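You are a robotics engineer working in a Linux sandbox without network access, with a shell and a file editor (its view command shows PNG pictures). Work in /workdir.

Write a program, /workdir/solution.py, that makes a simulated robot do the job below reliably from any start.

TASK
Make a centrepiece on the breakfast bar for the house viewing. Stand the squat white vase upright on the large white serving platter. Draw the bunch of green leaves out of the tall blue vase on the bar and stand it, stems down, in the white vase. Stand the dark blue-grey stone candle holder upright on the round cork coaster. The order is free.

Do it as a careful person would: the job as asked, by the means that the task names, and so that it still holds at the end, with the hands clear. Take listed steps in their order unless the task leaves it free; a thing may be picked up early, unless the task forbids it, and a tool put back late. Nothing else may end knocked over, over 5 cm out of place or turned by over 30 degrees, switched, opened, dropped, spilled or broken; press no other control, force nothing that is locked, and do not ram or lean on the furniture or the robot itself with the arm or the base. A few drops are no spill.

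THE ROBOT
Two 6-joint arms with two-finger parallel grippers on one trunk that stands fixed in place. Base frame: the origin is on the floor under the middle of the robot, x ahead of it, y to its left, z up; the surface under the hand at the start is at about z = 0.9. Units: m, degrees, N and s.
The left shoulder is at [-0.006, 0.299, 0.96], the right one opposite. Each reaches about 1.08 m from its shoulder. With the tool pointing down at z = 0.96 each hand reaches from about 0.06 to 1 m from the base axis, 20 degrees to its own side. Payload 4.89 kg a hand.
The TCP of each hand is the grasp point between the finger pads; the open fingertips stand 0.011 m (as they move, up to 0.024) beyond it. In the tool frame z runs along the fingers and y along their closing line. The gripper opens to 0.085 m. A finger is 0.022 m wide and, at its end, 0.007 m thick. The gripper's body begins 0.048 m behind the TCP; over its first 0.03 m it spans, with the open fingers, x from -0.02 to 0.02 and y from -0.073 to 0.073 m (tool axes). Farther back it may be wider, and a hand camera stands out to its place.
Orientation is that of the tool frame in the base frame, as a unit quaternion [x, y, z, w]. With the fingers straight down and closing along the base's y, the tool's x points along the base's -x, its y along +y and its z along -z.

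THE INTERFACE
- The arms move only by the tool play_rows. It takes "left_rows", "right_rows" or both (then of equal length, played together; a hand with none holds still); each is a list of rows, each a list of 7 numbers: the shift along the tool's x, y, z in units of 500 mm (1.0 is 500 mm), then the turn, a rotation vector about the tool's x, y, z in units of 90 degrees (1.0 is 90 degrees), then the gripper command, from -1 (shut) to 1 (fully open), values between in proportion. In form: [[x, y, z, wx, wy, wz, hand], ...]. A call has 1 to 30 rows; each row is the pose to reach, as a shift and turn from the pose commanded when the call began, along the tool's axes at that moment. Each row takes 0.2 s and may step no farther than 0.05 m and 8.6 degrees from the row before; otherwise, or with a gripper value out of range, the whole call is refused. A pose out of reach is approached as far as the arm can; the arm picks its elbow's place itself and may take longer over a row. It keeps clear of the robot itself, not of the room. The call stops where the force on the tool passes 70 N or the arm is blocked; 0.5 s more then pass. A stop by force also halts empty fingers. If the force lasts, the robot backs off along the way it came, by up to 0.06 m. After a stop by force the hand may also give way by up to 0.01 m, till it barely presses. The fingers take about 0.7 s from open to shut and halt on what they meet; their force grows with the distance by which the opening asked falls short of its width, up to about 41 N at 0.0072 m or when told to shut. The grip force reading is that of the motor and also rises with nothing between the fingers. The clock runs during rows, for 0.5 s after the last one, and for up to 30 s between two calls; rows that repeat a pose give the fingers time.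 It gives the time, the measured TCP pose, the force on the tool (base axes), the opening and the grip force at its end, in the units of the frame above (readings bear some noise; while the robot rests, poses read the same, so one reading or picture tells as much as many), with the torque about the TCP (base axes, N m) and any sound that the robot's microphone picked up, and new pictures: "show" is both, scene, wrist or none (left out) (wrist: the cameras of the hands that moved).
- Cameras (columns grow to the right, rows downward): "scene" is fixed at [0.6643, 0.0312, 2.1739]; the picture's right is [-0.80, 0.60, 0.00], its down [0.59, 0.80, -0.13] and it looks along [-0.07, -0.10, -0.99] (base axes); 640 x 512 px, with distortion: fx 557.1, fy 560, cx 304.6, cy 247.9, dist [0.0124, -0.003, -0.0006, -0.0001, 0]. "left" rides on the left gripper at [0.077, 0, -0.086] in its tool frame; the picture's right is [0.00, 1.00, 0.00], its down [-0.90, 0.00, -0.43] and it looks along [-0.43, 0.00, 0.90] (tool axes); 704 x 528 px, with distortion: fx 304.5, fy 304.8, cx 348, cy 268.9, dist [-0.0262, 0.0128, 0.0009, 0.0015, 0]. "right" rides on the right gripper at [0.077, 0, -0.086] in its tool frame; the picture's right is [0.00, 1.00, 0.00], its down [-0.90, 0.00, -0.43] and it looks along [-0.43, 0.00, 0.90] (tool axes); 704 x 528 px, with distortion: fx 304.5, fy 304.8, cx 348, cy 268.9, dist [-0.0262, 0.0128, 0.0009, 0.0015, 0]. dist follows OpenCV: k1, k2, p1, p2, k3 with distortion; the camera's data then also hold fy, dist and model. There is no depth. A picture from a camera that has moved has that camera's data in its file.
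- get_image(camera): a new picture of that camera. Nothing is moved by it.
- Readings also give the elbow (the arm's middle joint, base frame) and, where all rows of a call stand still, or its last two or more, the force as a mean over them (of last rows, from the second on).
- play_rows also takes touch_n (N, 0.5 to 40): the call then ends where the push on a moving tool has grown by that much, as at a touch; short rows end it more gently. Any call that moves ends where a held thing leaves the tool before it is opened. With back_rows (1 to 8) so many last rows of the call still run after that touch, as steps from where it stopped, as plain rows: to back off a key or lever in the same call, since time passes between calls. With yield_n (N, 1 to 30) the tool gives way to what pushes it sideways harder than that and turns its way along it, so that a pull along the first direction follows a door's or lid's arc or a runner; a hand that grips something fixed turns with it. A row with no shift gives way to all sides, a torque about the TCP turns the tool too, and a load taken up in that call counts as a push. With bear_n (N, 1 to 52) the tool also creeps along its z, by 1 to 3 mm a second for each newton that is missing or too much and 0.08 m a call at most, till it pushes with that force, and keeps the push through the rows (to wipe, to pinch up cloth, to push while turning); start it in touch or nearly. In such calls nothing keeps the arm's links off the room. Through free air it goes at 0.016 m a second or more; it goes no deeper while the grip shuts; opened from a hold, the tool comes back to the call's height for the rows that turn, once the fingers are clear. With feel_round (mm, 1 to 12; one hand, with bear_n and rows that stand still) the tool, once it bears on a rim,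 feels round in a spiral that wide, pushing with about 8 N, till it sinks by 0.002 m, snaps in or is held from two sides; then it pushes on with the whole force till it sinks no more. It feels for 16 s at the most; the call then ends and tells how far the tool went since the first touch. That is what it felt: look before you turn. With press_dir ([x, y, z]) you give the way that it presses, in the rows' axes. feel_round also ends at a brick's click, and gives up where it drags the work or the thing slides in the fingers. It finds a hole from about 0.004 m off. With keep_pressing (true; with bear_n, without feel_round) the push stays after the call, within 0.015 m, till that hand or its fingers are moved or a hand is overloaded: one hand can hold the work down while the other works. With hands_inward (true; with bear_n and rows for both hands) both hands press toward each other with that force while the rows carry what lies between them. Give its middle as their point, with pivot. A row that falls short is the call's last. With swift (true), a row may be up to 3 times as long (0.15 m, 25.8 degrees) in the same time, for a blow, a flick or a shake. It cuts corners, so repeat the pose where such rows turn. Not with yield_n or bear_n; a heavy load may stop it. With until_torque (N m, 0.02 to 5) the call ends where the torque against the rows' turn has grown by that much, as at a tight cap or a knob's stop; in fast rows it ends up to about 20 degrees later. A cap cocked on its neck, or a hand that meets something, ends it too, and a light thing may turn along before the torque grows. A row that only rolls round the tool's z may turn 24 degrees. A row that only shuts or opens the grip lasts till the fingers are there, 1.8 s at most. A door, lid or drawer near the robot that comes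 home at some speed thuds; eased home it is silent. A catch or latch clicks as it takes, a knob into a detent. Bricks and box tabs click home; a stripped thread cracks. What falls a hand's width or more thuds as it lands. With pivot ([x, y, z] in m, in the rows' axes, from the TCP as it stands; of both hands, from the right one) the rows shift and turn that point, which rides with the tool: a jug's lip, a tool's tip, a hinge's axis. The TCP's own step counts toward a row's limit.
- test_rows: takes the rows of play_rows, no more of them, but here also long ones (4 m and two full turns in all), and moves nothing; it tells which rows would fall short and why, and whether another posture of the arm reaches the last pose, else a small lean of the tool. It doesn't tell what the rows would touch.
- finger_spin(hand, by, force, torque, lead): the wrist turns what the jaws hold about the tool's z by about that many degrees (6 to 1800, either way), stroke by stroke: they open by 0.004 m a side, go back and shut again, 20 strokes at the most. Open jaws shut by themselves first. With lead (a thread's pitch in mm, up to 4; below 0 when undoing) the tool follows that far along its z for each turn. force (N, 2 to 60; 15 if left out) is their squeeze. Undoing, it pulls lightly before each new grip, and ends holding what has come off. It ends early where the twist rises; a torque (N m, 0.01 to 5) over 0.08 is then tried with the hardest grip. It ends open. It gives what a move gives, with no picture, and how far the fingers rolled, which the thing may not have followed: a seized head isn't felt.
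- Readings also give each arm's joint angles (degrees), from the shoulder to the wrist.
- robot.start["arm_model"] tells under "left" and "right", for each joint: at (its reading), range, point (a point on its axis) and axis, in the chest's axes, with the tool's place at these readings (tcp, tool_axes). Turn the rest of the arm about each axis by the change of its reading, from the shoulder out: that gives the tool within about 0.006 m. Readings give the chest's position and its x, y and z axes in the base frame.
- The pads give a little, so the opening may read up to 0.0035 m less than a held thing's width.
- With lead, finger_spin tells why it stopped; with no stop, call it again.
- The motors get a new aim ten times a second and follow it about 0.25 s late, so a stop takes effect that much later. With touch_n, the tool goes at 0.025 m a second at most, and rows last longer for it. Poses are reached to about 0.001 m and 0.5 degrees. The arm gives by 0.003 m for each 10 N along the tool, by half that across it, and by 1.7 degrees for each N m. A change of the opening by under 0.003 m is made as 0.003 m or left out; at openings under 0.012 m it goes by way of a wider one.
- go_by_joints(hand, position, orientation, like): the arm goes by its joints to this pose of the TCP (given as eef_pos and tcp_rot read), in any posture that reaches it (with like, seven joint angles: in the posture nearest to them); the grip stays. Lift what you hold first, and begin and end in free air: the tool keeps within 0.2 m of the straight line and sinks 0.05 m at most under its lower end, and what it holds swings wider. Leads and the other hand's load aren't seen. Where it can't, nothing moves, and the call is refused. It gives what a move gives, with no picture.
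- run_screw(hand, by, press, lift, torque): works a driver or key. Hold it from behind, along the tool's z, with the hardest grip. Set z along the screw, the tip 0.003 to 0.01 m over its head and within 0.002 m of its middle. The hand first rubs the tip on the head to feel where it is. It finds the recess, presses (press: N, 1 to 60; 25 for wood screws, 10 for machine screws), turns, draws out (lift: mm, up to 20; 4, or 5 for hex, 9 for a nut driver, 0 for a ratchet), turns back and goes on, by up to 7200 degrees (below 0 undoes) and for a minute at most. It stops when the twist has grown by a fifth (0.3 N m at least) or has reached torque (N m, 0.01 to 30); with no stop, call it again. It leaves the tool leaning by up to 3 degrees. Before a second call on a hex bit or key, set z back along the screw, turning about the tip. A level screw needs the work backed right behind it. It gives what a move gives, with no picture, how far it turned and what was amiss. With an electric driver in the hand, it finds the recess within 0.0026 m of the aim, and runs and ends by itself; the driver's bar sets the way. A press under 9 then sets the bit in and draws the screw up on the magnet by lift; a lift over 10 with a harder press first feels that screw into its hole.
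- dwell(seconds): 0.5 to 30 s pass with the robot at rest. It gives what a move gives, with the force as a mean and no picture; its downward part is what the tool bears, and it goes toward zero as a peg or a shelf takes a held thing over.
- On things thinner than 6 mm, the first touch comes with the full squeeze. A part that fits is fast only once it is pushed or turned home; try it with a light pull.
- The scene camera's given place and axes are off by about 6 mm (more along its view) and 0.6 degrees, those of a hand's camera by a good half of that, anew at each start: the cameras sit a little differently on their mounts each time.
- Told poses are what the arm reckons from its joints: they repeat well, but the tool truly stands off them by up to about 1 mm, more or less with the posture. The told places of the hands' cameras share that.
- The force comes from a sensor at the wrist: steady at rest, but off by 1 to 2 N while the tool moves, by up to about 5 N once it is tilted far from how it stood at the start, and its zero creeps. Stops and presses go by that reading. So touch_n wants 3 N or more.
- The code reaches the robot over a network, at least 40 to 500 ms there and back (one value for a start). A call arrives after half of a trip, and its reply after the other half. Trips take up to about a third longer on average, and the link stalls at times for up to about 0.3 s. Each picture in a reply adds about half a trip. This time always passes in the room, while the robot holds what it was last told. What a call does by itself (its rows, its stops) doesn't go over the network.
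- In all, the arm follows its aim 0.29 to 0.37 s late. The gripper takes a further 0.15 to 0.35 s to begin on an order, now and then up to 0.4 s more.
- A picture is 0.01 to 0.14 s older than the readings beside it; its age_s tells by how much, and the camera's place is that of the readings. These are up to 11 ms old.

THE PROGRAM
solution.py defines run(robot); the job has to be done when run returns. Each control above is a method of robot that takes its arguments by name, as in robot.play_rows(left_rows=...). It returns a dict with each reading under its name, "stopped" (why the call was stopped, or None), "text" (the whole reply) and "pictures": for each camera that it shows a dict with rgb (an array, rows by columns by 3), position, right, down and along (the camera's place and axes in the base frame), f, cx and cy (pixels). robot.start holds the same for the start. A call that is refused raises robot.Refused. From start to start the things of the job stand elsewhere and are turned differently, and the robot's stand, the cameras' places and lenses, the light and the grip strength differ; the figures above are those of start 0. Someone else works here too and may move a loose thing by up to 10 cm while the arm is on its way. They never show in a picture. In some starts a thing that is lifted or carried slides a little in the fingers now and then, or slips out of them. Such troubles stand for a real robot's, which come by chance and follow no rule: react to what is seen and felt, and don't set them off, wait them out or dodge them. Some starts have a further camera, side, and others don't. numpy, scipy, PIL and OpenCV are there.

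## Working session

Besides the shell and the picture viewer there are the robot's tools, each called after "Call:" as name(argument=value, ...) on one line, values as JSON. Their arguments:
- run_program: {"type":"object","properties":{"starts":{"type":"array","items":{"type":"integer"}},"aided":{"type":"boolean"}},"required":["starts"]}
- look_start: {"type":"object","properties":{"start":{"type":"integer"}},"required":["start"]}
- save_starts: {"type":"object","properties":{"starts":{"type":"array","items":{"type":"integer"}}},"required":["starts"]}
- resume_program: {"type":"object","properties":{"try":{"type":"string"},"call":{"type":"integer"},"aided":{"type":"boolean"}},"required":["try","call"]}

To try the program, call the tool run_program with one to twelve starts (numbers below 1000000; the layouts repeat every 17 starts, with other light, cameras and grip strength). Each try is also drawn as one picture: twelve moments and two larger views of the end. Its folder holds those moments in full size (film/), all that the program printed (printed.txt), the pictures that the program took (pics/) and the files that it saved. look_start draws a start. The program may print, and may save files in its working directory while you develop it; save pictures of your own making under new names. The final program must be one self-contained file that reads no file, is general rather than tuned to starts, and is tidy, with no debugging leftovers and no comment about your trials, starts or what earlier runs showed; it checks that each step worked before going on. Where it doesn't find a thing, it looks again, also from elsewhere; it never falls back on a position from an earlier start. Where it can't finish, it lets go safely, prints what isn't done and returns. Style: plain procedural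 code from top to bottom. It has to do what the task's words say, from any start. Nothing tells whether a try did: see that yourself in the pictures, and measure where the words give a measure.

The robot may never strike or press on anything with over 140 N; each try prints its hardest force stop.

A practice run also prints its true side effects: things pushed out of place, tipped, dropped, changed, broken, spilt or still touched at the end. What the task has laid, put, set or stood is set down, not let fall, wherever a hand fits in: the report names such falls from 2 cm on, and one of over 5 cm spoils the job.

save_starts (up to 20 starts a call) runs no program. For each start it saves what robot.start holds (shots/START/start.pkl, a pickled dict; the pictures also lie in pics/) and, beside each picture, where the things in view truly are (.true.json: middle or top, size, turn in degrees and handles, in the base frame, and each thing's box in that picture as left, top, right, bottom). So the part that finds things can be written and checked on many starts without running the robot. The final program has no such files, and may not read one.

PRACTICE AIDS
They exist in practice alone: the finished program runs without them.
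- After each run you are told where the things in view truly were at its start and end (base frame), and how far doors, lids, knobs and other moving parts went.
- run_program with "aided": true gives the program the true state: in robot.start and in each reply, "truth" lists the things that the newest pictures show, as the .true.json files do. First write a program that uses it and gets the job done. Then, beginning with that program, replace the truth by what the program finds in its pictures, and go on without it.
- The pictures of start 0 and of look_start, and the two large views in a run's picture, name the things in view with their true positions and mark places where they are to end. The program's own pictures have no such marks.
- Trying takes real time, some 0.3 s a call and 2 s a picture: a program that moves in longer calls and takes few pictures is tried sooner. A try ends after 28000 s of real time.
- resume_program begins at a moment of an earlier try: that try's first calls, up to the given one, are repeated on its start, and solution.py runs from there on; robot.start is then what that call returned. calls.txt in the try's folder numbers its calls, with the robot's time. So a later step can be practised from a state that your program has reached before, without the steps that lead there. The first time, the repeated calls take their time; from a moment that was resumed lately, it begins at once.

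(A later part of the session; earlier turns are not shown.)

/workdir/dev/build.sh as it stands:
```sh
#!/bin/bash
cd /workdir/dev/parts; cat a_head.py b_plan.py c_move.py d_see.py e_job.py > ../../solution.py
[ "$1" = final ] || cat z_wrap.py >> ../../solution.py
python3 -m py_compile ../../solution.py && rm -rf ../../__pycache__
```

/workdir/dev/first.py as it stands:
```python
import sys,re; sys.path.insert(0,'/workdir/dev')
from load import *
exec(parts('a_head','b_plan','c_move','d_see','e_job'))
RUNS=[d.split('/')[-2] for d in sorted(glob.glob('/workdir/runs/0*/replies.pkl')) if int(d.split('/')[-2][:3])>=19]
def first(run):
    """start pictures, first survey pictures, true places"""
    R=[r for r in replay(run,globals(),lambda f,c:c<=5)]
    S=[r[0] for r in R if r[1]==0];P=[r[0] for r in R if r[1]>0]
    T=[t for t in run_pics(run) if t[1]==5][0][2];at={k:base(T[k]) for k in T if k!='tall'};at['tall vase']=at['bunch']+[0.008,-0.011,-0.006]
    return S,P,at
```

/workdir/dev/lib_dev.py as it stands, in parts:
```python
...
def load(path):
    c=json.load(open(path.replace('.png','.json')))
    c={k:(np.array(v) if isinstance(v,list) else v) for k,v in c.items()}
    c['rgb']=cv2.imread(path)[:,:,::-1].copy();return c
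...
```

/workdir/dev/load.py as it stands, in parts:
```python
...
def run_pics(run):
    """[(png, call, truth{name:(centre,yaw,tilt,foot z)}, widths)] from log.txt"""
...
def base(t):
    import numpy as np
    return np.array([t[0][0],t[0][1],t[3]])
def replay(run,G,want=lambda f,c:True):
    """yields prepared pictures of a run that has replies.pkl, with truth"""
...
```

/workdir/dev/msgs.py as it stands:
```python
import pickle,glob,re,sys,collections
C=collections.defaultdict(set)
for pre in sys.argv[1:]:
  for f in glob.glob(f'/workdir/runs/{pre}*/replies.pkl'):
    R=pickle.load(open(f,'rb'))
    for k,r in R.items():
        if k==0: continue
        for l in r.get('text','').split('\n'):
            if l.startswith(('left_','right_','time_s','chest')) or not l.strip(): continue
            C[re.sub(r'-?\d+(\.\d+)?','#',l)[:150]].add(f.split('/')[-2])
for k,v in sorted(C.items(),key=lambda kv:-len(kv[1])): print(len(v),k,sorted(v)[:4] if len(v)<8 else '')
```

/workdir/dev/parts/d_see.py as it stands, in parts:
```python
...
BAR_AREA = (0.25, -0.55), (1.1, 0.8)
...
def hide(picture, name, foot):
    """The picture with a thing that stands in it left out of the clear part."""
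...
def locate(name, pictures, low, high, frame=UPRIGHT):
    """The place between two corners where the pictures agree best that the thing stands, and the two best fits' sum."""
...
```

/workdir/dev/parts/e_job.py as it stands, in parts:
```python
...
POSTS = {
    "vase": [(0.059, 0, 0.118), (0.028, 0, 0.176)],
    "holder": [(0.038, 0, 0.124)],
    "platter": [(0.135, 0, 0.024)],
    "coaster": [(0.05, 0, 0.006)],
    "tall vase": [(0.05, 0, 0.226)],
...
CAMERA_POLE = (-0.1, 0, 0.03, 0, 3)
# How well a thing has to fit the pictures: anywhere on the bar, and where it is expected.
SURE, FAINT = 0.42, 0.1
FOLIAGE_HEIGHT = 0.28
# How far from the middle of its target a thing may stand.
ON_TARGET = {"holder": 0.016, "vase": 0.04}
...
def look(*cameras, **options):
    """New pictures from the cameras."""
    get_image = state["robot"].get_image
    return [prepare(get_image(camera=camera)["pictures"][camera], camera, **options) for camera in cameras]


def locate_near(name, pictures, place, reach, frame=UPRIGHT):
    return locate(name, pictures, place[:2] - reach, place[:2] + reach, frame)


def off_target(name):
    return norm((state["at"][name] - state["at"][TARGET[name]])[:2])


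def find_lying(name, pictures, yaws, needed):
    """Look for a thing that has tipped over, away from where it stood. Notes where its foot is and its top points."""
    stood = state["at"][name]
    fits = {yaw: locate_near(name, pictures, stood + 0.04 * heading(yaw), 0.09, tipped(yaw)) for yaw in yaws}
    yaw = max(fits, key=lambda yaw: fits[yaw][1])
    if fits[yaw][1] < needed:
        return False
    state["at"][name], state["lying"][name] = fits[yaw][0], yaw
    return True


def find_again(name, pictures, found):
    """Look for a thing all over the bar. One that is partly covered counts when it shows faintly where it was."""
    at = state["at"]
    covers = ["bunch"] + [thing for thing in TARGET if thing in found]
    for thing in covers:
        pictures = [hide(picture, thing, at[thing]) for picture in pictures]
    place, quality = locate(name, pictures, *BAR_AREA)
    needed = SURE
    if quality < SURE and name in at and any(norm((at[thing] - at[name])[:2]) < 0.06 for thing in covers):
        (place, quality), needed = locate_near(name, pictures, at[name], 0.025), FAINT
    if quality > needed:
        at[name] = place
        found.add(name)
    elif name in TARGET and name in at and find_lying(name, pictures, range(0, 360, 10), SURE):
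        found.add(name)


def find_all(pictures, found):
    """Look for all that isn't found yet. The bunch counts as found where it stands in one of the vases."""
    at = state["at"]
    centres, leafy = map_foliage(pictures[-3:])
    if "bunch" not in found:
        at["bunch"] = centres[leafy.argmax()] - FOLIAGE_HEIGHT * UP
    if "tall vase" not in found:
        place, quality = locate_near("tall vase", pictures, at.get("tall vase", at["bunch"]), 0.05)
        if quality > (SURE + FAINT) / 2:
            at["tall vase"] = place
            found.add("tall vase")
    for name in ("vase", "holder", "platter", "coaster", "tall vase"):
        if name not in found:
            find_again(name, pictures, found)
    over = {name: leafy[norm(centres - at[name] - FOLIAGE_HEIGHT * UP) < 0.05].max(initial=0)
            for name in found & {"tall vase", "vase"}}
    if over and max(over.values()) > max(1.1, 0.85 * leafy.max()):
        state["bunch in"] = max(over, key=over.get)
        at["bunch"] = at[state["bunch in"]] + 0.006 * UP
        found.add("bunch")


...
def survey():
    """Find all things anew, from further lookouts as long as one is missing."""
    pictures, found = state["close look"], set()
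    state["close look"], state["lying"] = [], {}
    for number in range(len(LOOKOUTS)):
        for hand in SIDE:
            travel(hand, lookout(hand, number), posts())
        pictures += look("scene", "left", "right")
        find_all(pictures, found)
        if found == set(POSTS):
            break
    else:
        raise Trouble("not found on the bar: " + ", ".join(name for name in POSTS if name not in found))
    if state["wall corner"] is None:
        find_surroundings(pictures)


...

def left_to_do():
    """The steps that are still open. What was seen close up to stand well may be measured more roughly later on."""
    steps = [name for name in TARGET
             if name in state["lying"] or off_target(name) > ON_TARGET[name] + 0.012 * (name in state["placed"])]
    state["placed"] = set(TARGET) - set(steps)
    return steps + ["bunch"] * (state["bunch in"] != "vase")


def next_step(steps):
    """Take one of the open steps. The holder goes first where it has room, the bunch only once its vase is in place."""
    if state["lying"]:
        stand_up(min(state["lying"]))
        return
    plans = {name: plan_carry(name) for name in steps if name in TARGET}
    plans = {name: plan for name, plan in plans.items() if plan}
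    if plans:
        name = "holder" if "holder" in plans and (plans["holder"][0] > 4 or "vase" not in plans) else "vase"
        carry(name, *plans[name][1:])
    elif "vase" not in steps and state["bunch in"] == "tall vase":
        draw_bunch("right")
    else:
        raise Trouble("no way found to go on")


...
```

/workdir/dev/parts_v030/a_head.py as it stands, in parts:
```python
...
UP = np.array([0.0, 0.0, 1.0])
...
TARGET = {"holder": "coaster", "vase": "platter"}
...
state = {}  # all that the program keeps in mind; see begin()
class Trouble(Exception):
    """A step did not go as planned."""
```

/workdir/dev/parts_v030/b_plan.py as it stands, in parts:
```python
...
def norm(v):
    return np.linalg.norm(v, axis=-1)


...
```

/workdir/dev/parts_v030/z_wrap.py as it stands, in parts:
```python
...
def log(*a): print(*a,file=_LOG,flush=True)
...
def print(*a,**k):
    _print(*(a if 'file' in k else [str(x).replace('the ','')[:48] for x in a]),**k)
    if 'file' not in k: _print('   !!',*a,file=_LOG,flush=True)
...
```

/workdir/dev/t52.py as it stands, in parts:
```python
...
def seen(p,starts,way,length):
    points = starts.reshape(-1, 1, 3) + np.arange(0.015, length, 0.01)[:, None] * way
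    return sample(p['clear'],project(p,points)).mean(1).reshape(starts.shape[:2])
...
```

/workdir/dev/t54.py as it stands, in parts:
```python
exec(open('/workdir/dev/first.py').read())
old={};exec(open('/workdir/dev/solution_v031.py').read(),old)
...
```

View /workdir/runs/033_start318/film.png

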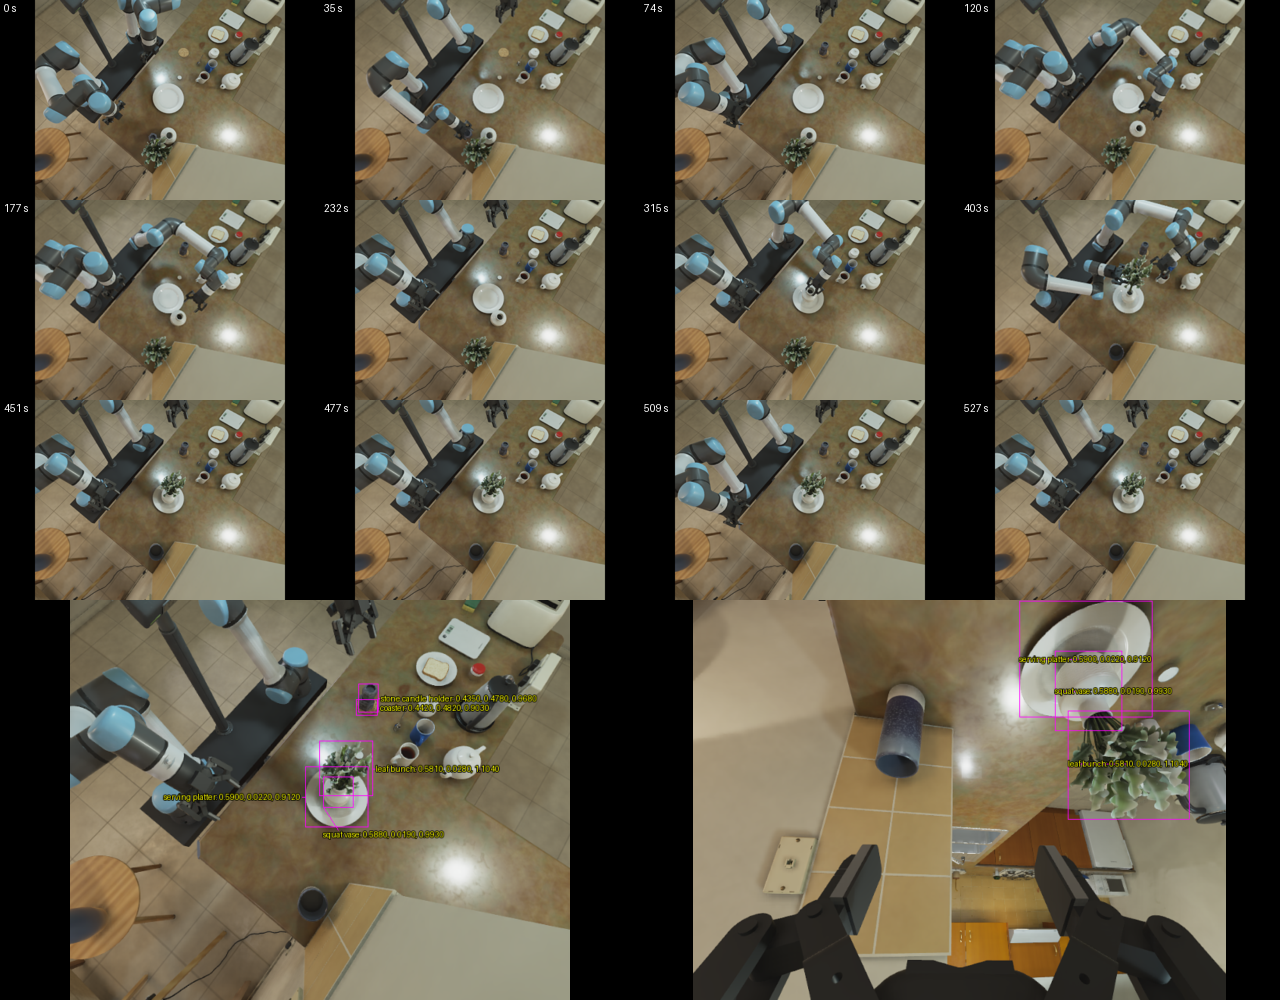

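```bash
cd /workdir/dev && cat > t55.py <<'E'
import re,glob,numpy as np
false={};cov=[]
for f in sorted(glob.glob('/workdir/runs/0*/log.txt')):
    run=f.split('/')[-2]
    if int(run[:3])<19: continue
    L=open(f).read().split('\n');first=True;prev=None
    for i,l in enumerate(L):
        m=re.search(r'# locate (coaster|platter|vase|holder|tall vase) \[(.*?)\] err \[(.*?)\] q (\S+) \[(.*?)\]',l)
        if not m: continue
        n=m[1];e=np.hypot(*[float(x) for x in m[3].replace(',',' ').split()[:2]]);q=float(m[4]);qs=m[5].split()
        if e>50 and len(qs)>=3: false.setdefault(n,[]).append((q,run,m[2],len(qs)))
        if n=='coaster' and e<50 and prev==('coaster',i-1): cov.append((q,run,first,len(qs),round(e)));first=False
        prev=(n,i)
for n,v in false.items(): print(n,len(v),sorted(v)[::-1][:8])
F=sorted(c for c in cov if c[2]);print('first covered',len(F),F[:10])
F=sorted(c for c in cov if not c[2]);print('later covered',len(F),sorted({c[1] for c in F if c[0]<0.13}),[c for c in F if '033' not in c[1]][:10])
E
python3 t55.py; grep -n "locate coaster" ../runs/033_start318/log.txt | cut -c1-150 | tail -42 | head -24
```

```text
coaster 61 [(0.48, '033_start318', '883, 575, 900', 10), (0.47, '033_start318', '883, 574, 900', 9), (0.42, '033_start318', '883, 573, 900', 7), (0.39, '033_start318', '883, 574, 900', 10), (0.39, '033_start318', '883, 573, 900', 9), (0.39, '033_start318', '882, 572, 900', 6), (0.37, '033_start318', '883, 572, 900', 6), (0.34, '033_start318', '882, 574, 900', 7)]
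vase 18 [(0.34, '033_start318', '925, 446, 900', 3), (0.34, '033_start318', '924, 445, 900', 4), (0.34, '033_start318', '924, 445, 900', 3), (0.34, '033_start318', '923, 445, 900', 3), (0.32, '024_start3', '861, 775, 900', 4), (0.3, '032_start320', '979, 502, 900', 4), (0.27, '028_start2', '978, 493, 900', 3), (0.27, '024_start2', '977, 498, 900', 4)]
holder 1 [(0.24, '024_start5', '763, -274, 900', 4)]
first covered 74 [(0.12, '019_start33', True, 4, 6), (0.24, '019_start39', True, 4, 17), (0.25, '020_start42', True, 4, 6), (0.25, '022_start117', True, 4, 4), (0.25, '025_start124', True, 4, 6), (0.25, '030_start39', True, 4, 18), (0.25, '033_start318', True, 4, 7), (0.26, '019_start41', True, 4, 2), (0.26, '030_start19', True, 4, 6), (0.26, '030_start22', True, 4, 12)]
later covered 132 ['025_start126', '025_start131', '032_start307', '032_start318', '033_start318'] [(0.07, '032_start318', False, 4, 6), (0.08, '032_start318', False, 4, 6), (0.09, '032_start318', False, 4, 4), (0.11, '025_start126', False, 4, 23), (0.11, '025_start131', False, 4, 9), (0.11, '032_start307', False, 4, 9), (0.11, '032_start307', False, 4, 12), (0.13, '025_start131', False, 4, 5), (0.13, '032_start318', False, 7, 6), (0.14, '025_start126', False, 4, 8)]
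101:   # locate coaster [445, 488, 900] err [3, 6] q 0.25 [0.2, 0.02, 0.05, 0.04]
102:   # locate coaster [445, 488, 900] err [3, 6] q 0.25 [0.2, 0.02, 0.05, 0.04]
122:   # locate coaster [883, 587, 900] err [441, 105] q 0.22 [0.0, -0.03, -0.04, 0.22]
123:   # locate coaster [437, 482, 900] err [-5, 0] q 0.07 [0.0, 0.03, 0.04, 0.03]
130:   # locate coaster [883, 584, 900] err [441, 102] q 0.27 [0.0, -0.03, -0.04, 0.22, -0.04, 0.0, 0.05]
131:   # locate coaster [435, 481, 900] err [-7, -1] q 0.10 [0.0, 0.03, 0.04, 0.03, 0.03, 0.06, 0.0]
175:   # locate coaster [883, 587, 900] err [441, 105] q 0.25 [0.0, -0.04, -0.02, 0.25]
176:   # locate coaster [437, 482, 900] err [-5, 0] q 0.09 [0.0, 0.03, 0.06, 0.03]
183:   # locate coaster [883, 573, 900] err [441, 91] q 0.42 [0.0, -0.04, -0.03, 0.25, -0.03, 0.01, 0.17]
184:   # locate coaster [436, 481, 900] err [-6, -1] q 0.14 [0.0, 0.03, 0.06, 0.03, 0.03, 0.08, 0.0]
220:   # locate coaster [883, 587, 900] err [441, 105] q 0.17 [0.0, -0.04, -0.03, 0.17]
221:   # locate coaster [436, 482, 900] err [-6, 0] q 0.06 [0.0, 0.03, 0.04, 0.02]
228:   # locate coaster [883, 572, 900] err [441, 90] q 0.29 [0.0, -0.04, -0.05, 0.17, -0.03, 0.0, 0.12]
229:   # locate coaster [435, 481, 900] err [-7, -1] q 0.08 [0.0, 0.03, 0.04, 0.02, 0.02, 0.04, 0.0]
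236:   # locate coaster [883, 574, 900] err [441, 92] q 0.39 [0.0, -0.04, -0.05, 0.17, -0.03, 0.0, 0.12, -0.04, -0.01, 0.22]
237:   # locate coaster [435, 481, 900] err [-7, -1] q 0.08 [0.0, 0.03, 0.04, 0.02, 0.02, 0.04, 0.0, 0.03, 0.0, 0.0]
249:   # locate coaster [882, 588, 900] err [440, 106] q 0.19 [-0.04, -0.07, 0.23]
250:   # locate coaster [442, 482, 900] err [0, 0] q 0.06 [0.03, 0.02, 0.03]
257:   # locate coaster [882, 572, 900] err [440, 90] q 0.39 [-0.04, -0.07, 0.23, -0.04, 0.0, 0.16]
258:   # locate coaster [438, 476, 900] err [-4, -6] q 0.06 [0.03, 0.02, 0.03, 0.02, 0.01, 0.0]
265:   # locate coaster [883, 573, 900] err [441, 91] q 0.39 [-0.04, -0.07, 0.23, -0.04, 0.0, 0.16, -0.04, -0.01, 0.16]
266:   # locate coaster [435, 471, 900] err [-7, -11] q 0.06 [0.03, 0.02, 0.03, 0.02, 0.01, 0.0, 0.03, 0.0, 0.0]
278:   # locate coaster [884, 586, 900] err [442, 104] q 0.18 [-0.04, -0.05, 0.22]
279:   # locate coaster [436, 481, 900] err [-6, -1] q 0.06 [0.03, 0.04, 0.02]
```

```bash
cd /workdir/dev && python3 - <<'E'
p='parts/e_job.py';s=open(p).read()
old=s[s.index('def off_target(name):'):s.index('def find_lying')]
new='''def on_target(name):
    """Whether the thing stands on its target. What was seen close up to do so may be measured more roughly later on."""
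    off = norm((state["at"][name] - state["at"][TARGET[name]])[:2])
    return name not in state["lying"] and off < ON_TARGET[name] + 0.012 * (name in state["placed"])


'''
s=s.replace(old,new)
old=s[s.index('def find_again'):s.index('def find_all')]
new='''def find_again(name, pictures, found):
    """Look for a thing all over the bar. Where another one stands on it, look close by; then a faint sight will do."""
    at = state["at"]
    covers = ["bunch"] + [thing for thing in TARGET if thing in found]
    for thing in covers:
        pictures = [hide(picture, thing, at[thing]) for picture in pictures]
    covered = name in at and any(norm((at[thing] - at[name])[:2]) < 0.06 for thing in covers)
    place, quality = locate_near(name, pictures, at[name], 0.13) if covered else locate(name, pictures, *BAR_AREA)
    needed = SURE
    if covered and quality < SURE:
        (place, quality), needed = locate_near(name, pictures, at[name], 0.025), FAINT
    if quality > needed:
        at[name] = place
        found.add(name)
    elif name in TARGET and name in at and find_lying(name, pictures, range(0, 360, 10), SURE):
        found.add(name)


'''
s=s.replace(old,new)
old='''    """Look for all that isn't found yet. The bunch counts as found where it stands in one of the vases."""
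'''
new='''    """Look for all that isn't found yet.

    The bunch counts as found where it stands in one of the vases. So does a target that shows nowhere else while
    the thing that was seen to stand on it still hides it.
    """
'''
assert old in s;s=s.replace(old,new)
old='''            find_again(name, pictures, found)
    over = '''
new='''            find_again(name, pictures, found)
    found.update(TARGET[name] for name in found & state["placed"] if on_target(name))
    over = '''
assert old in s;s=s.replace(old,new)
old=s[s.index('def left_to_do'):s.index('def next_step')]
new='''def left_to_do():
    """The steps that are still open."""
    state["placed"] = {name for name in TARGET if on_target(name)}
    return [name for name in TARGET if name not in state["placed"]] + ["bunch"] * (state["bunch in"] != "vase")


'''
s=s.replace(old,new)
open(p,'w').write(s)
E
grep -n off_target parts/*.py; awk 'length>120{print FILENAME": "FNR}' parts/[a-e]_*.py; cat load.py; cat parts/z_wrap.py | head -70
python3 - <<'E'
import re,glob,numpy as np,collections
v=[];mv=collections.Counter()
for f in sorted(glob.glob('/workdir/runs/0*/log.txt')):
    run=f.split('/')[-2]
    if int(run[:3])<19: continue
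    t=open(f).read()
    for m in re.finditer(r'# locate coaster \[(.*?)\] err \[(.*?)\] q (\S+) \[(.*?)\]',t):
        e=np.hypot(*[float(x) for x in m[2].replace(',',' ').split()[:2]])
        if 25<e<300: v.append((float(m[3]),run,round(e),m[1]))
    for m in re.finditer(r'!! the (.*) has moved',t): mv[m[1]]+=1
print(sorted(v)[::-1][:8],mv)
E
```

```text
import pickle,json,glob,sys,time
def parts(*ns): return ''.join(open(f'/workdir/dev/parts/{n}.py').read() for n in ns)
NAMES={'vase':'squat vase','holder':'stone candle holder','platter':'serving platter','coaster':'coaster','bunch':'leaf bunch','tall':'tall vase'}
def shot(s):
    import numpy as np
    d=pickle.load(open(f'/workdir/shots/{s}/start.pkl','rb'));T={}
    for t in json.load(open(f'/workdir/shots/{s}/pics/000_scene.true.json'))['things']:
        for k,n in NAMES.items():
            if t['name']==n: T[k]=np.array(t['centre'][:2]+[t['foot_top_z'][0]])
    T['tall']=T['bunch']+[0.008,-0.011,-0.006]
    return d,T
def pic(png):
    import numpy as np,cv2
    c=json.load(open(png[:-4]+'.json'))
    c={k:(np.array(v,float) if isinstance(v,list) else v) for k,v in c.items()}
    c['rgb']=cv2.imread(png)[:,:,::-1].copy();c['file']=png;c['name']=png[:-4].split('_')[-1]
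    return c
def run_pics(run):
    """[(png, call, truth{name:(centre,yaw,tilt,foot z)}, widths)] from log.txt"""
    import re,numpy as np
    files=sorted(glob.glob(f'/workdir/runs/{run}/pics/*.png'));out=[];T={};W={'left':0.085,'right':0.085};pend=[];call=0;i=3
    files=[f for f in files if 'side' not in f];pend=[(f,0) for f in files[:3]]
    def flush():
        for f,c in pend: out.append((f,c,dict(T),dict(W)))
        pend.clear()
    for l in open(f'/workdir/runs/{run}/log.txt'):
        m=re.match(r'\s+true (.*) (\[.*\]) (\S+) (\S+) (\S+)',l)
        if m:
            for k,n in NAMES.items():
                if n==m[1]: T[k]=(np.array(eval(m[2])),eval(m[3]),eval(m[4]),float(m[5]))
            continue
        m=re.match(r'(\d+) ',l)
        if not m: continue
        flush();call=int(m[1])
        w=re.search(r'(left|right) \d+ \[.* w (\S+) ',l)
        if w: W[w[1]]=float(w[2])
        n=1 if ('get_image' in l or ' wrist ' in l) else 2 if ' both ' in l else 3 if ' both3 ' in l else 0
        pend+=[(f,call) for f in files[i:i+n]];i+=n
    flush()
    assert len(files)-2<=i<=len(files),(run,i,len(files))
    return out
def base(t):
    import numpy as np
    return np.array([t[0][0],t[0][1],t[3]])
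def replay(run,G,want=lambda f,c:True):
    """yields prepared pictures of a run that has replies.pkl, with truth"""
    import numpy as np
    R=pickle.load(open(f'/workdir/runs/{run}/replies.pkl','rb'));d=R[0];st=G['state']
    st.update(shoulder={h:np.array(d['chest position'])+d['arm_model'][h]['point'][0] for h in ('left','right')},load={'left':None,'right':None});st['bar tone']={}
    for f,c,T,W in run_pics(run):
        if c>0 and not want(f,c): continue
        st['now']=R[max(k for k in R if k<=c and 'left_eef_pos' in R[k])]
        p=pic(f);p=G['prepare'](p,p['name'])
        if want(f,c): yield p,c,T,W

import time as _time, pickle as _pickle, traceback as _tb
_LOG=open('log.txt','w')
def log(*a): print(*a,file=_LOG,flush=True)
_KEEP={'squat vase':'vase','stone candle holder':'holder','serving platter':'platter','coaster':'coaster','leaf bunch':'bunch','tall vase':'tall vase','tealight':'tealight'}
_T={}
class _Proxy:
    def __init__(s,r): s.r=r;s.start=r.start;s.Refused=r.Refused;s.n=0;s.t={};s.all={};s.note(r.start)
    def note(s,r):
        s.all[s.n]={k:v for k,v in r.items() if k not in ('pictures',)}
        for t in r.get('truth',[]):
            if 'centre' in t and t['name'] in _KEEP:
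                v=(t['centre'],t.get('yaw'),t.get('tilt'));_T[_KEEP[t['name']]]=np.array(t['centre'])
                if s.t.get(t['name'])!=v: s.t[t['name']]=v;log('      true',t['name'],*v,t['foot_top_z'][0])
    def __getattr__(s,name):
        def f(**k):
            s.n+=1
            try: r=getattr(s.r,name)(**k)
            except Exception as e: log(s.n,name,'EXC',e);raise
            h=k.get('hand') or ('left' if 'left_rows' in k else 'right' if 'right_rows' in k else None)
            if name=='get_image': log(s.n,name,k['camera'])
            elif h and h+'_eef_pos' in r:
                extra=[l for l in r['text'].split('\n') if not l.startswith(('left','right','time','chest'))]
                log(s.n,round(r['time_s'],1),name[:4],h,len(k.get(h+'_rows',[])),r[h+'_eef_pos'],'F',r[h+'_ft_force'],'w',r[h+'_width'],r[h+'_grip_force'],k.get('show',''),'touch' if 'touch_n' in k else '',' '.join(extra)[:100])
            else: log(s.n,name,r.get('time_s'),r.get('left_ft_force'),r.get('right_ft_force'))
            s.note(r)
            return r
        return f
def _mm(v): return (np.array(v)*1000).round().astype(int).tolist()
def _hook(name,say):
    f=globals()[name]
    def g(*a,**k):
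        old=state.get('fits',[]);state['fits']=[];r=f(*a,**k)
        try:
            t=say(r,*a)
            if t: log('   #',name,t)
        except Exception as e: log('   #',name,'?',repr(e))
        state['fits']=old[-200:]+state['fits'];return r
    globals()[name]=g
_fit=fit
def fit(*a,**k):
    r=_fit(*a,**k);state.setdefault('fits',[]).append(r);return r
_hook('find_lying',lambda r,n,*a:f"{r} {_mm(state['at'][n])} {state['lying']} q {max(x[1] for x in state['fits']):.2f}")
_hook('locate',lambda r,n,P,*a:None if len(a)>2 and a[2][2,2]<0.5 else f"{n} {_mm(r[0])} err {_mm((r[0]-_T[n])[:2]) if n in _T else ''} q {r[1]:.2f} {[round(float(x[1]),2) for x in state['fits']]}")
_hook('check_hold',lambda r,h,n:f"foot {_mm(held_foot(h))} tilt {np.degrees(np.arccos(min(1,(pose(h)[1]@state['axis'])[2]))):.0f} err {_mm(held_foot(h)+pose(h)[1]@state['axis']*(0.062 if n=='holder' else 0.088)-_T[n]) if n in _T else ''}")
_hook('map_foliage',lambda r,*a:f"{_mm(r[0][r[1].argmax()])} {r[1].max():.2f}")
_hook('sight_stem',lambda r,*a:f"{_mm(r[0])} {r[1].round(2)} {r[2]:.2f}")
_hook('measure_stem',lambda r,h:f"foot {_mm(held_foot(h))} axis {(pose(h)[1]@state['axis']).round(3)} mouth {_mm(r)} intool {_mm(state['foot'])}")
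_hook('plan_carry',lambda r,n:f"{n} {r[0]:.1f} {r[1]} p{r[2]} y{bearing(r[3][1][:,2]):.0f} y{bearing(r[4][1][:,2]):.0f}" if r else f'{n} NONE')
_hook('plan_righting',lambda r,n:str(r))
_hook('find_surroundings',lambda r,*a:f"err {_mm(state['wall corner']-_T['bunch'][:2]-[0.085,0.145]) if 'bunch' in _T else _mm(state['wall corner']-state['at']['tall vase'][:2]-[0.077,0.156])}")
_print=print
def print(*a,**k):
    _print(*(a if 'file' in k else [str(x).replace('the ','')[:48] for x in a]),**k)
    if 'file' not in k: _print('   !!',*a,file=_LOG,flush=True)
_run=run
def run(robot):
    p=_Proxy(robot)
    try: _run(p)
    except BaseException:
        log(_tb.format_exc());print('CRASH')
        for c in ('scene','left','right'): p.get_image(camera=c)
    _pickle.dump(p.all,open('replies.pkl','wb'))
    log('cpu',_time.process_time())
[(0.03, '032_start307', 104, '292, 559, 900')] Counter({'holder': 28, 'vase': 14})
```

```bash
cd /workdir/dev && cat > t56.py <<'E'
exec(open('/workdir/dev/first.py').read())
out=[]
for run in RUNS[int(sys.argv[1])::2]:
    L=open(f'/workdir/runs/{run}/log.txt').read().split('\n');call=0;jobs=[];prev=None;foot={}
    for i,l in enumerate(L):
        m=re.match(r'(\d+) ',l)
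        if m: call=int(m[1])
        m=re.search(r'# map_foliage \[(.*?)\]',l)
        if m: foot['bunch']=np.array(eval(m[1]))/1000-0.28*UP
        m=re.search(r'# locate (coaster|vase|holder) \[(.*?)\] err \[(.*?)\] q (\S+) \[(.*?)\]',l)
        if not m: continue
        n=m[1];foot[n]=np.array(eval(m[2]))/1000
        if n!='holder' and prev==(n,i-1): jobs.append((n,call,len(m[5].split()),float(m[4]),dict(foot),np.hypot(*eval(m[3]))))
        prev=(n,i)
    jobs=jobs[:8]
    if not jobs: continue
    try: allp=run_pics(run)
    except AssertionError: continue
    need={}
    for j in jobs:
        fs=[t for t in allp if t[1]<=j[1]][-j[2]:];need[id(j)]=[t[0] for t in fs],fs[-1][2]
    want={f for v in need.values() for f in v[0]}
    P={p['file']:p for p,c,T,W in replay(run,globals(),lambda f,c:f in want)}
    for j in jobs:
        n,call,k,q,foot,e0=j;fs,T=need[id(j)];pics=[P[f] for f in fs];true=base(T[n])
        state['at']={'platter':base(T['platter'])}
        for c in (['bunch'] if n=='vase' else ['bunch','vase','holder']): pics=[hide(p,c,foot[c]) for p in pics]
        place,q2=locate_near(n,pics,true+[0.003,-0.002,0],0.13)
        out.append((n,run,call,k,q,round(e0),round(float(q2),2),round(norm((place-true)[:2])*1000)))
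pickle.dump(out,open(f'/tmp/cv{sys.argv[1]}.pkl','wb'))
E
(python3 t56.py 0 > o.txt 2>&1 & python3 t56.py 1 > o2.txt 2>&1; wait); tail -3 o.txt o2.txt
python3 - <<'E'
import pickle,numpy as np
O=pickle.load(open('/tmp/cv0.pkl','rb'))+pickle.load(open('/tmp/cv1.pkl','rb'))
for n in ('coaster','vase'):
    A=[o for o in O if o[0]==n];print(n,len(A))
    for lo,hi in ((-1,.1),(.1,.15),(.15,.2),(.2,.26),(.26,.34),(.34,2)):
        B=[o for o in A if lo<o[6]<=hi]
        if B: print('  q',lo,hi,len(B),'err wide',np.percentile([o[7] for o in B],[50,90,100]).round(),'narrow',np.percentile([o[5] for o in B],[50,90,100]).round())
    print(sorted([o for o in A if o[7]>22],key=lambda o:-o[6])[:6])
E
```

```text
coaster 199
  q -1 0.1 8 err wide [6. 7. 7.] narrow [6. 7. 7.]
  q 0.1 0.15 10 err wide [7. 8. 9.] narrow [ 7. 13. 23.]
  q 0.15 0.2 11 err wide [ 6. 21. 22.] narrow [ 4.  8. 21.]
  q 0.2 0.26 44 err wide [ 6. 16. 18.] narrow [ 6. 15. 18.]
  q 0.26 0.34 60 err wide [ 5. 10. 11.] narrow [ 5. 11. 20.]
  q 0.34 2 66 err wide [ 5.  8. 10.] narrow [ 5.  8. 10.]
[]
vase 251
  q 0.2 0.26 3 err wide [ 5. 11. 12.] narrow [5. 6. 6.]
  q 0.26 0.34 60 err wide [ 5.  9. 12.] narrow [ 5.  9. 12.]
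  q 0.34 2 188 err wide [ 4.  7. 10.] narrow [ 4.  7. 11.]
[]tail: option used in invalid context -- 3
```

```bash
cd /workdir/dev && python3 - <<'E'
import re,glob,numpy as np
v=[]
for f in sorted(glob.glob('/workdir/runs/0*/log.txt')):
    run=f.split('/')[-2]
    if int(run[:3])<19: continue
    for m in re.finditer(r'# locate tall vase \[(.*?)\] err \[?(.*?)\]? ?q (\S+) \[(.*?)\]',open(f).read()): v.append((float(m[3]),run,m[2],m[4]))
print(len(v));[print(x) for x in sorted(v)[:14]]
E
```

```text
617
(0.34, '025_start131', '', '-0.08, 0.11, 0.23')
(0.34, '032_start318', '5, 2', '-0.26, 0.16, 0.18')
(0.35, '023_start12', '', '-0.05, 0.1, 0.25')
(0.38, '019_start29', '', '-0.09, 0.11, 0.27')
(0.39, '020_start8', '', '0.07, 0.16, 0.23')
(0.4, '022_start113', '', '-0.08, 0.12, 0.28')
(0.4, '030_start110', '', '-0.04, 0.17, 0.23')
(0.4, '032_start318', '8, 1', '-0.25, 0.12, 0.27')
(0.4, '033_start318', '8, 1', '-0.25, 0.12, 0.27')
(0.41, '020_start45', '', '-0.26, 0.16, 0.25')
(0.41, '022_start110', '', '-0.04, 0.17, 0.24')
(0.42, '020_start46', '', '-0.14, 0.16, 0.26')
(0.42, '027_start11', '', '0.15, 0.08, 0.27')
(0.42, '030_start45', '', '-0.26, 0.16, 0.26')
```

```bash
cd /workdir/dev && python3 - <<'E'
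p='parts/e_job.py';s=open(p).read()
def rep(old,new):
    global s
    assert old in s,old
    s=s.replace(old,new)
rep('''# How well a thing has to fit the pictures: anywhere on the bar, and where it is expected.
SURE, FAINT = 0.42, 0.1
''','''# How well a thing has to fit: anywhere on the bar, partly covered near its last place, and in a close look.
SURE, PARTLY, FAINT = 0.42, 0.2, 0.1
''')
rep(s[s.index('def find_again'):s.index('def find_all')],'''def covered(name, found):
    """Whether the bunch or one of the things found stands where this one was last seen."""
    at = state["at"]
    return name in at and any(norm((at[cover] - at[name])[:2]) < 0.06 for cover in {"bunch", *(found & set(TARGET))})


def find_again(name, pictures, found):
    """Look for a thing all over the bar, or only close by if it is covered."""
    at = state["at"]
    for cover in {"bunch", *(found & set(TARGET))}:
        pictures = [hide(picture, cover, at[cover]) for picture in pictures]
    if covered(name, found):
        (place, quality), needed = locate_near(name, pictures, at[name], 0.13), PARTLY
    else:
        (place, quality), needed = locate(name, pictures, *BAR_AREA), SURE
    if quality > needed:
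        at[name] = place
        found.add(name)
    elif name in TARGET and name in at and find_lying(name, pictures, range(0, 360, 10), SURE):
        found.add(name)


''')
rep('''    """Look for all that isn't found yet.

    The bunch counts as found where it stands in one of the vases. So does a target that shows nowhere else while
    the thing that was seen to stand on it still hides it.
    """
''','''    """Look for all that isn't found yet. The bunch counts as found where it stands in one of the vases."""
''')
rep('''    found.update(TARGET[name] for name in found & state["placed"] if on_target(name))
''','')
rep('''        if quality > (SURE + FAINT) / 2:
''','''        if quality > PARTLY:
''') if False else None
rep('''    """Find all things anew, from further lookouts as long as one is missing."""
''','''    """Find all things anew, from further lookouts as long as one is missing. A target may stay hidden by its load."""
''')
rep('''            break
    else:
        raise Trouble("not found on the bar: " + ", ".join(name for name in POSTS if name not in found))
''','''            break
    missing = set(POSTS) - found - {target for target in TARGET.values() if covered(target, found)}
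    if missing:
        raise Trouble("not found on the bar: " + ", ".join(sorted(missing)))
''')
open(p,'w').write(s)
E
awk 'length>120{print FILENAME": "FNR}' parts/[a-e]_*.py; sed -n '/^def on_target/,/^def check_place/p' parts/e_job.py; ./build.sh
```

```text
def on_target(name):
    """Whether the thing stands on its target. What was seen close up to do so may be measured more roughly later on."""
    off = norm((state["at"][name] - state["at"][TARGET[name]])[:2])
    return name not in state["lying"] and off < ON_TARGET[name] + 0.012 * (name in state["placed"])


def find_lying(name, pictures, yaws, needed):
    """Look for a thing that has tipped over, away from where it stood. Notes where its foot is and its top points."""
    stood = state["at"][name]
    fits = {yaw: locate_near(name, pictures, stood + 0.04 * heading(yaw), 0.09, tipped(yaw)) for yaw in yaws}
    yaw = max(fits, key=lambda yaw: fits[yaw][1])
    if fits[yaw][1] < needed:
        return False
    state["at"][name], state["lying"][name] = fits[yaw][0], yaw
    return True


def covered(name, found):
    """Whether the bunch or one of the things found stands where this one was last seen."""
    at = state["at"]
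    return name in at and any(norm((at[cover] - at[name])[:2]) < 0.06 for cover in {"bunch", *(found & set(TARGET))})


def find_again(name, pictures, found):
    """Look for a thing all over the bar, or only close by if it is covered."""
    at = state["at"]
    for cover in {"bunch", *(found & set(TARGET))}:
        pictures = [hide(picture, cover, at[cover]) for picture in pictures]
    if covered(name, found):
        (place, quality), needed = locate_near(name, pictures, at[name], 0.13), PARTLY
    else:
        (place, quality), needed = locate(name, pictures, *BAR_AREA), SURE
    if quality > needed:
        at[name] = place
        found.add(name)
    elif name in TARGET and name in at and find_lying(name, pictures, range(0, 360, 10), SURE):
        found.add(name)


def find_all(pictures, found):
    """Look for all that isn't found yet. The bunch counts as found where it stands in one of the vases."""
    at = state["at"]
    centres, leafy = map_foliage(pictures[-3:])
    if "bunch" not in found:
        at["bunch"] = centres[leafy.argmax()] - FOLIAGE_HEIGHT * UP
    if "tall vase" not in found:
        place, quality = locate_near("tall vase", pictures, at.get("tall vase", at["bunch"]), 0.05)
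        if quality > (SURE + FAINT) / 2:
            at["tall vase"] = place
            found.add("tall vase")
    for name in ("vase", "holder", "platter", "coaster", "tall vase"):
        if name not in found:
            find_again(name, pictures, found)
    over = {name: leafy[norm(centres - at[name] - FOLIAGE_HEIGHT * UP) < 0.05].max(initial=0)
            for name in found & {"tall vase", "vase"}}
    if over and max(over.values()) > max(1.1, 0.85 * leafy.max()):
        state["bunch in"] = max(over, key=over.get)
        at["bunch"] = at[state["bunch in"]] + 0.006 * UP
        found.add("bunch")


def find_surroundings(pictures):
    """Note the corner of the wall behind the tall vase, with some room to spare, and what else stands on the bar."""
    at = state["at"]
    for name in at:
        pictures = [hide(picture, name, at[name]) for picture in pictures]
    near = at["tall vase"][:2]
    state["wall corner"] = find_wall_corner(pictures, near, near + [0.2, 0.3]) + [-0.014, 0.012]
    state["clutter"] = [(*place, 0.025, BAR, BAR + 0.13) for place in find_clutter(pictures[-3:])
                        if all(norm(place - at[name][:2]) > POSTS[name][0][0] + 0.04 for name in at)]


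def survey():
    """Find all things anew, from further lookouts as long as one is missing. A target may stay hidden by its load."""
    pictures, found = state["close look"], set()
    state["close look"], state["lying"] = [], {}
    for number in range(len(LOOKOUTS)):
        for hand in SIDE:
            travel(hand, lookout(hand, number), posts())
        pictures += look("scene", "left", "right")
        find_all(pictures, found)
        if found == set(POSTS):
            break
    missing = set(POSTS) - found - {target for target in TARGET.values() if covered(target, found)}
    if missing:
        raise Trouble("not found on the bar: " + ", ".join(sorted(missing)))
    if state["wall corner"] is None:
        find_surroundings(pictures)


def check_place(name, pictures, tolerance):
```

Call:
run_program(starts=[318,33,126,131], aided=true)

```text
start 318: the program ran to its end; ended at 351 s after 203 calls; force stops 0; side effects: none; picture: runs/034_start318/film.png
truly, at the start (base frame, m): stone candle holder middle [0.684, -0.322, 0.962], turned -68.0 degrees; coaster middle [0.443, 0.483, 0.903], turned -94.0 degrees; squat vase middle [0.768, -0.24, 0.988], turned -90.0 degrees; serving platter middle [0.59, 0.022, 0.912], turned 71.0 degrees; leaf bunch middle [0.75, -0.37, 1.092], turned -90.0 degrees; white vase top [0.768, -0.24, 0.906], turned -90.0 degrees; tall vase middle [0.758, -0.381, 1.013], turned -90.0 degrees
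truly, at the end (base frame, m): stone candle holder middle [0.436, 0.479, 0.968], turned 5.0 degrees; coaster middle [0.443, 0.482, 0.903], turned -94.0 degrees; squat vase middle [0.586, 0.023, 0.993], turned -97.0 degrees; serving platter middle [0.59, 0.022, 0.912], turned 71.0 degrees; leaf bunch middle [0.58, 0.033, 1.104], turned -83.0 degrees
truly, parts that move: kettle switch turns from 0 (shut) to 14 (open) degrees: 0 at the start, 0 to 0 on the way, 0 at the end
holder has moved by 0.054 m
right hand was stopped: stopped in row 5 (right 
left hand was stopped: stopped in row 5 (left ha
The centrepiece is done.

start 33: the program ran to its end; ended at 185 s after 118 calls; force stops 0; side effects: none; picture: runs/034_start33/film.png
truly, at the start (base frame, m): stone candle holder middle [0.684, -0.322, 0.962], turned -68.0 degrees; coaster middle [0.46, 0.44, 0.903], turned -151.0 degrees; squat vase middle [0.779, -0.162, 0.988], turned -173.0 degrees; serving platter middle [0.454, 0.01, 0.912], turned -96.0 degrees; leaf bunch middle [0.75, -0.37, 1.092], turned -90.0 degrees; white vase top [0.779, -0.162, 0.906], turned -173.0 degrees
truly, at the end (base frame, m): stone candle holder middle [0.454, 0.442, 0.968], turned 13.0 degrees; coaster middle [0.46, 0.44, 0.903], turned -151.0 degrees; squat vase middle [0.454, 0.009, 0.993], turned -172.0 degrees; serving platter middle [0.454, 0.01, 0.912], turned -96.0 degrees; leaf bunch middle [0.448, 0.015, 1.107], turned -87.0 degrees
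truly, parts that move: kettle switch turns from 0 (shut) to 14 (open) degrees: 0 at the start, 0 to 0 on the way, 0 at the end
The centrepiece is done.

start 126: the program ran to its end; ended at 236 s after 137 calls; force stops 0; side effects: none; picture: runs/034_start126/film.png
truly, at the start (base frame, m): stone candle holder middle [0.684, -0.222, 0.962], turned -68.0 degrees; coaster middle [0.444, 0.603, 0.903], turned -116.0 degrees; squat vase middle [0.849, -0.033, 0.988], turned 58.0 degrees; serving platter middle [0.497, 0.078, 0.912], turned 90.0 degrees; leaf bunch middle [0.75, -0.27, 1.092], turned -90.0 degrees; white vase top [0.849, -0.033, 0.906], turned 58.0 degrees
truly, at the end (base frame, m): stone candle holder middle [0.447, 0.6, 0.968], turned 15.0 degrees; coaster middle [0.444, 0.603, 0.903], turned -116.0 degrees; squat vase middle [0.497, 0.078, 0.993], turned 58.0 degrees; serving platter middle [0.497, 0.078, 0.912], turned 90.0 degrees; leaf bunch middle [0.49, 0.086, 1.105], turned -76.0 degrees; white vase top [0.496, 0.078, 0.911], turned 58.0 degrees
truly, parts that move: kettle switch turns from 0 (shut) to 14 (open) degrees: 0 at the start, 0 to 0 on the way, 0 at the end
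holder has moved by 0.059 m
The centrepiece is done.

start 131: the program ran to its end; ended at 287 s after 166 calls; force stops 0; side effects: none; picture: runs/034_start131/film.png
truly, at the start (base frame, m): stone candle holder middle [0.684, -0.322, 0.962], turned -68.0 degrees; coaster middle [0.443, 0.483, 0.903], turned -94.0 degrees; squat vase middle [0.768, -0.24, 0.988], turned -90.0 degrees; serving platter middle [0.59, 0.022, 0.912], turned 71.0 degrees; leaf bunch middle [0.75, -0.37, 1.092], turned -90.0 degrees
truly, at the end (base frame, m): stone candle holder middle [0.44, 0.479, 0.968], turned -22.0 degrees; coaster middle [0.444, 0.484, 0.903], turned -94.0 degrees; squat vase middle [0.592, 0.026, 0.993], turned -90.0 degrees; serving platter middle [0.59, 0.022, 0.912], turned 71.0 degrees; leaf bunch middle [0.585, 0.035, 1.104], turned -82.0 degrees
truly, parts that move: kettle switch turns from 0 (shut) to 14 (open) degrees: 0 at the start, 0 to 0 on the way, 0 at the end
left hand was stopped: stopped in row 5 (left ha
The centrepiece is done.
```

```bash
cd /workdir/dev && python3 msgs.py 033 | cut -c1-160 | head; python3 msgs.py 034 | cut -c1-160 | head; grep -h "locate coaster" ../runs/034_*/log.txt | awk '{print}' | sed 's/.*err/err/' | cut -c1-26 | sort -t q -k2 | head -8; rm -rf parts_v034; cp -r parts parts_v034; ./build.sh final; cd ..; md5sum solution.py; wc -l solution.py; grep -nE "truth|open\(|pickle|log\(|import " solution.py; python3 -m pyflakes solution.py 2>&1 | head -3; cp solution.py dev/solution_v035.py
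```

```text
4 left joints allow a turn about the tool's z of: [#, #] ['033_start112', '033_start129', '033_start307', '033_start318']
4 right joints allow a turn about the tool's z of: [#, #] ['033_start112', '033_start129', '033_start307', '033_start318']
4 taken ['033_start112', '033_start129', '033_start307', '033_start318']
4 stopped in row # (right hand): the force on the tool changed by as much as was asked; the commanded pose now lies on the row's line, as far along as t ['033_s
4 stopped in row # (left hand): the force on the tool changed by as much as was asked; the commanded pose now lies on the row's line, as far along as th ['033_s
2 stopped in row # (left hand): the held thing left the tool; the commanded pose is now the measured one ['033_start129', '033_start318']
1 stopped in row # (right hand): the held thing left the tool; the commanded pose is now the measured one ['033_start129']
4 left joints allow a turn about the tool's z of: [#, #] ['034_start126', '034_start131', '034_start318', '034_start33']
4 right joints allow a turn about the tool's z of: [#, #] ['034_start126', '034_start131', '034_start318', '034_start33']
4 taken ['034_start126', '034_start131', '034_start318', '034_start33']
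4 stopped in row # (left hand): the force on the tool changed by as much as was asked; the commanded pose now lies on the row's line, as far along as th ['034_s
4 stopped in row # (right hand): the force on the tool changed by as much as was asked; the commanded pose now lies on the row's line, as far along as t ['034_s
2 stopped in row # (left hand): the held thing left the tool; the commanded pose is now the measured one ['034_start131', '034_start318']
1 stopped in row # (right hand): the held thing left the tool; the commanded pose is now the measured one ['034_start318']
err [-5, 0] q 0.07 [0.0, 0
err [-5, 0] q 0.07 [0.0, 0
err [-6, 1] q 0.07 [0.0, 0
err [19, -16] q 0.08 [0.0,
err [-3, -2] q 0.09 [0.0, 
err [-4, -1] q 0.09 [0.0, 
err [-4, 0] q 0.09 [0.0, 0
err [27, -13] q 0.10 [0.0,
47785def7a02b6833e329cc98810dc50  solution.py
1277 solution.py
7:from itertools import product
9:import cv2
10:import numpy as np
11:from scipy.spatial.transform import Rotation
360:    r, g, b = np.moveaxis(np.log(cv2.GaussianBlur(picture["rgb"].astype(np.float32), (0, 0), 1.0) + 10), -1, 0)
python3.13: No module named pyflakes
```

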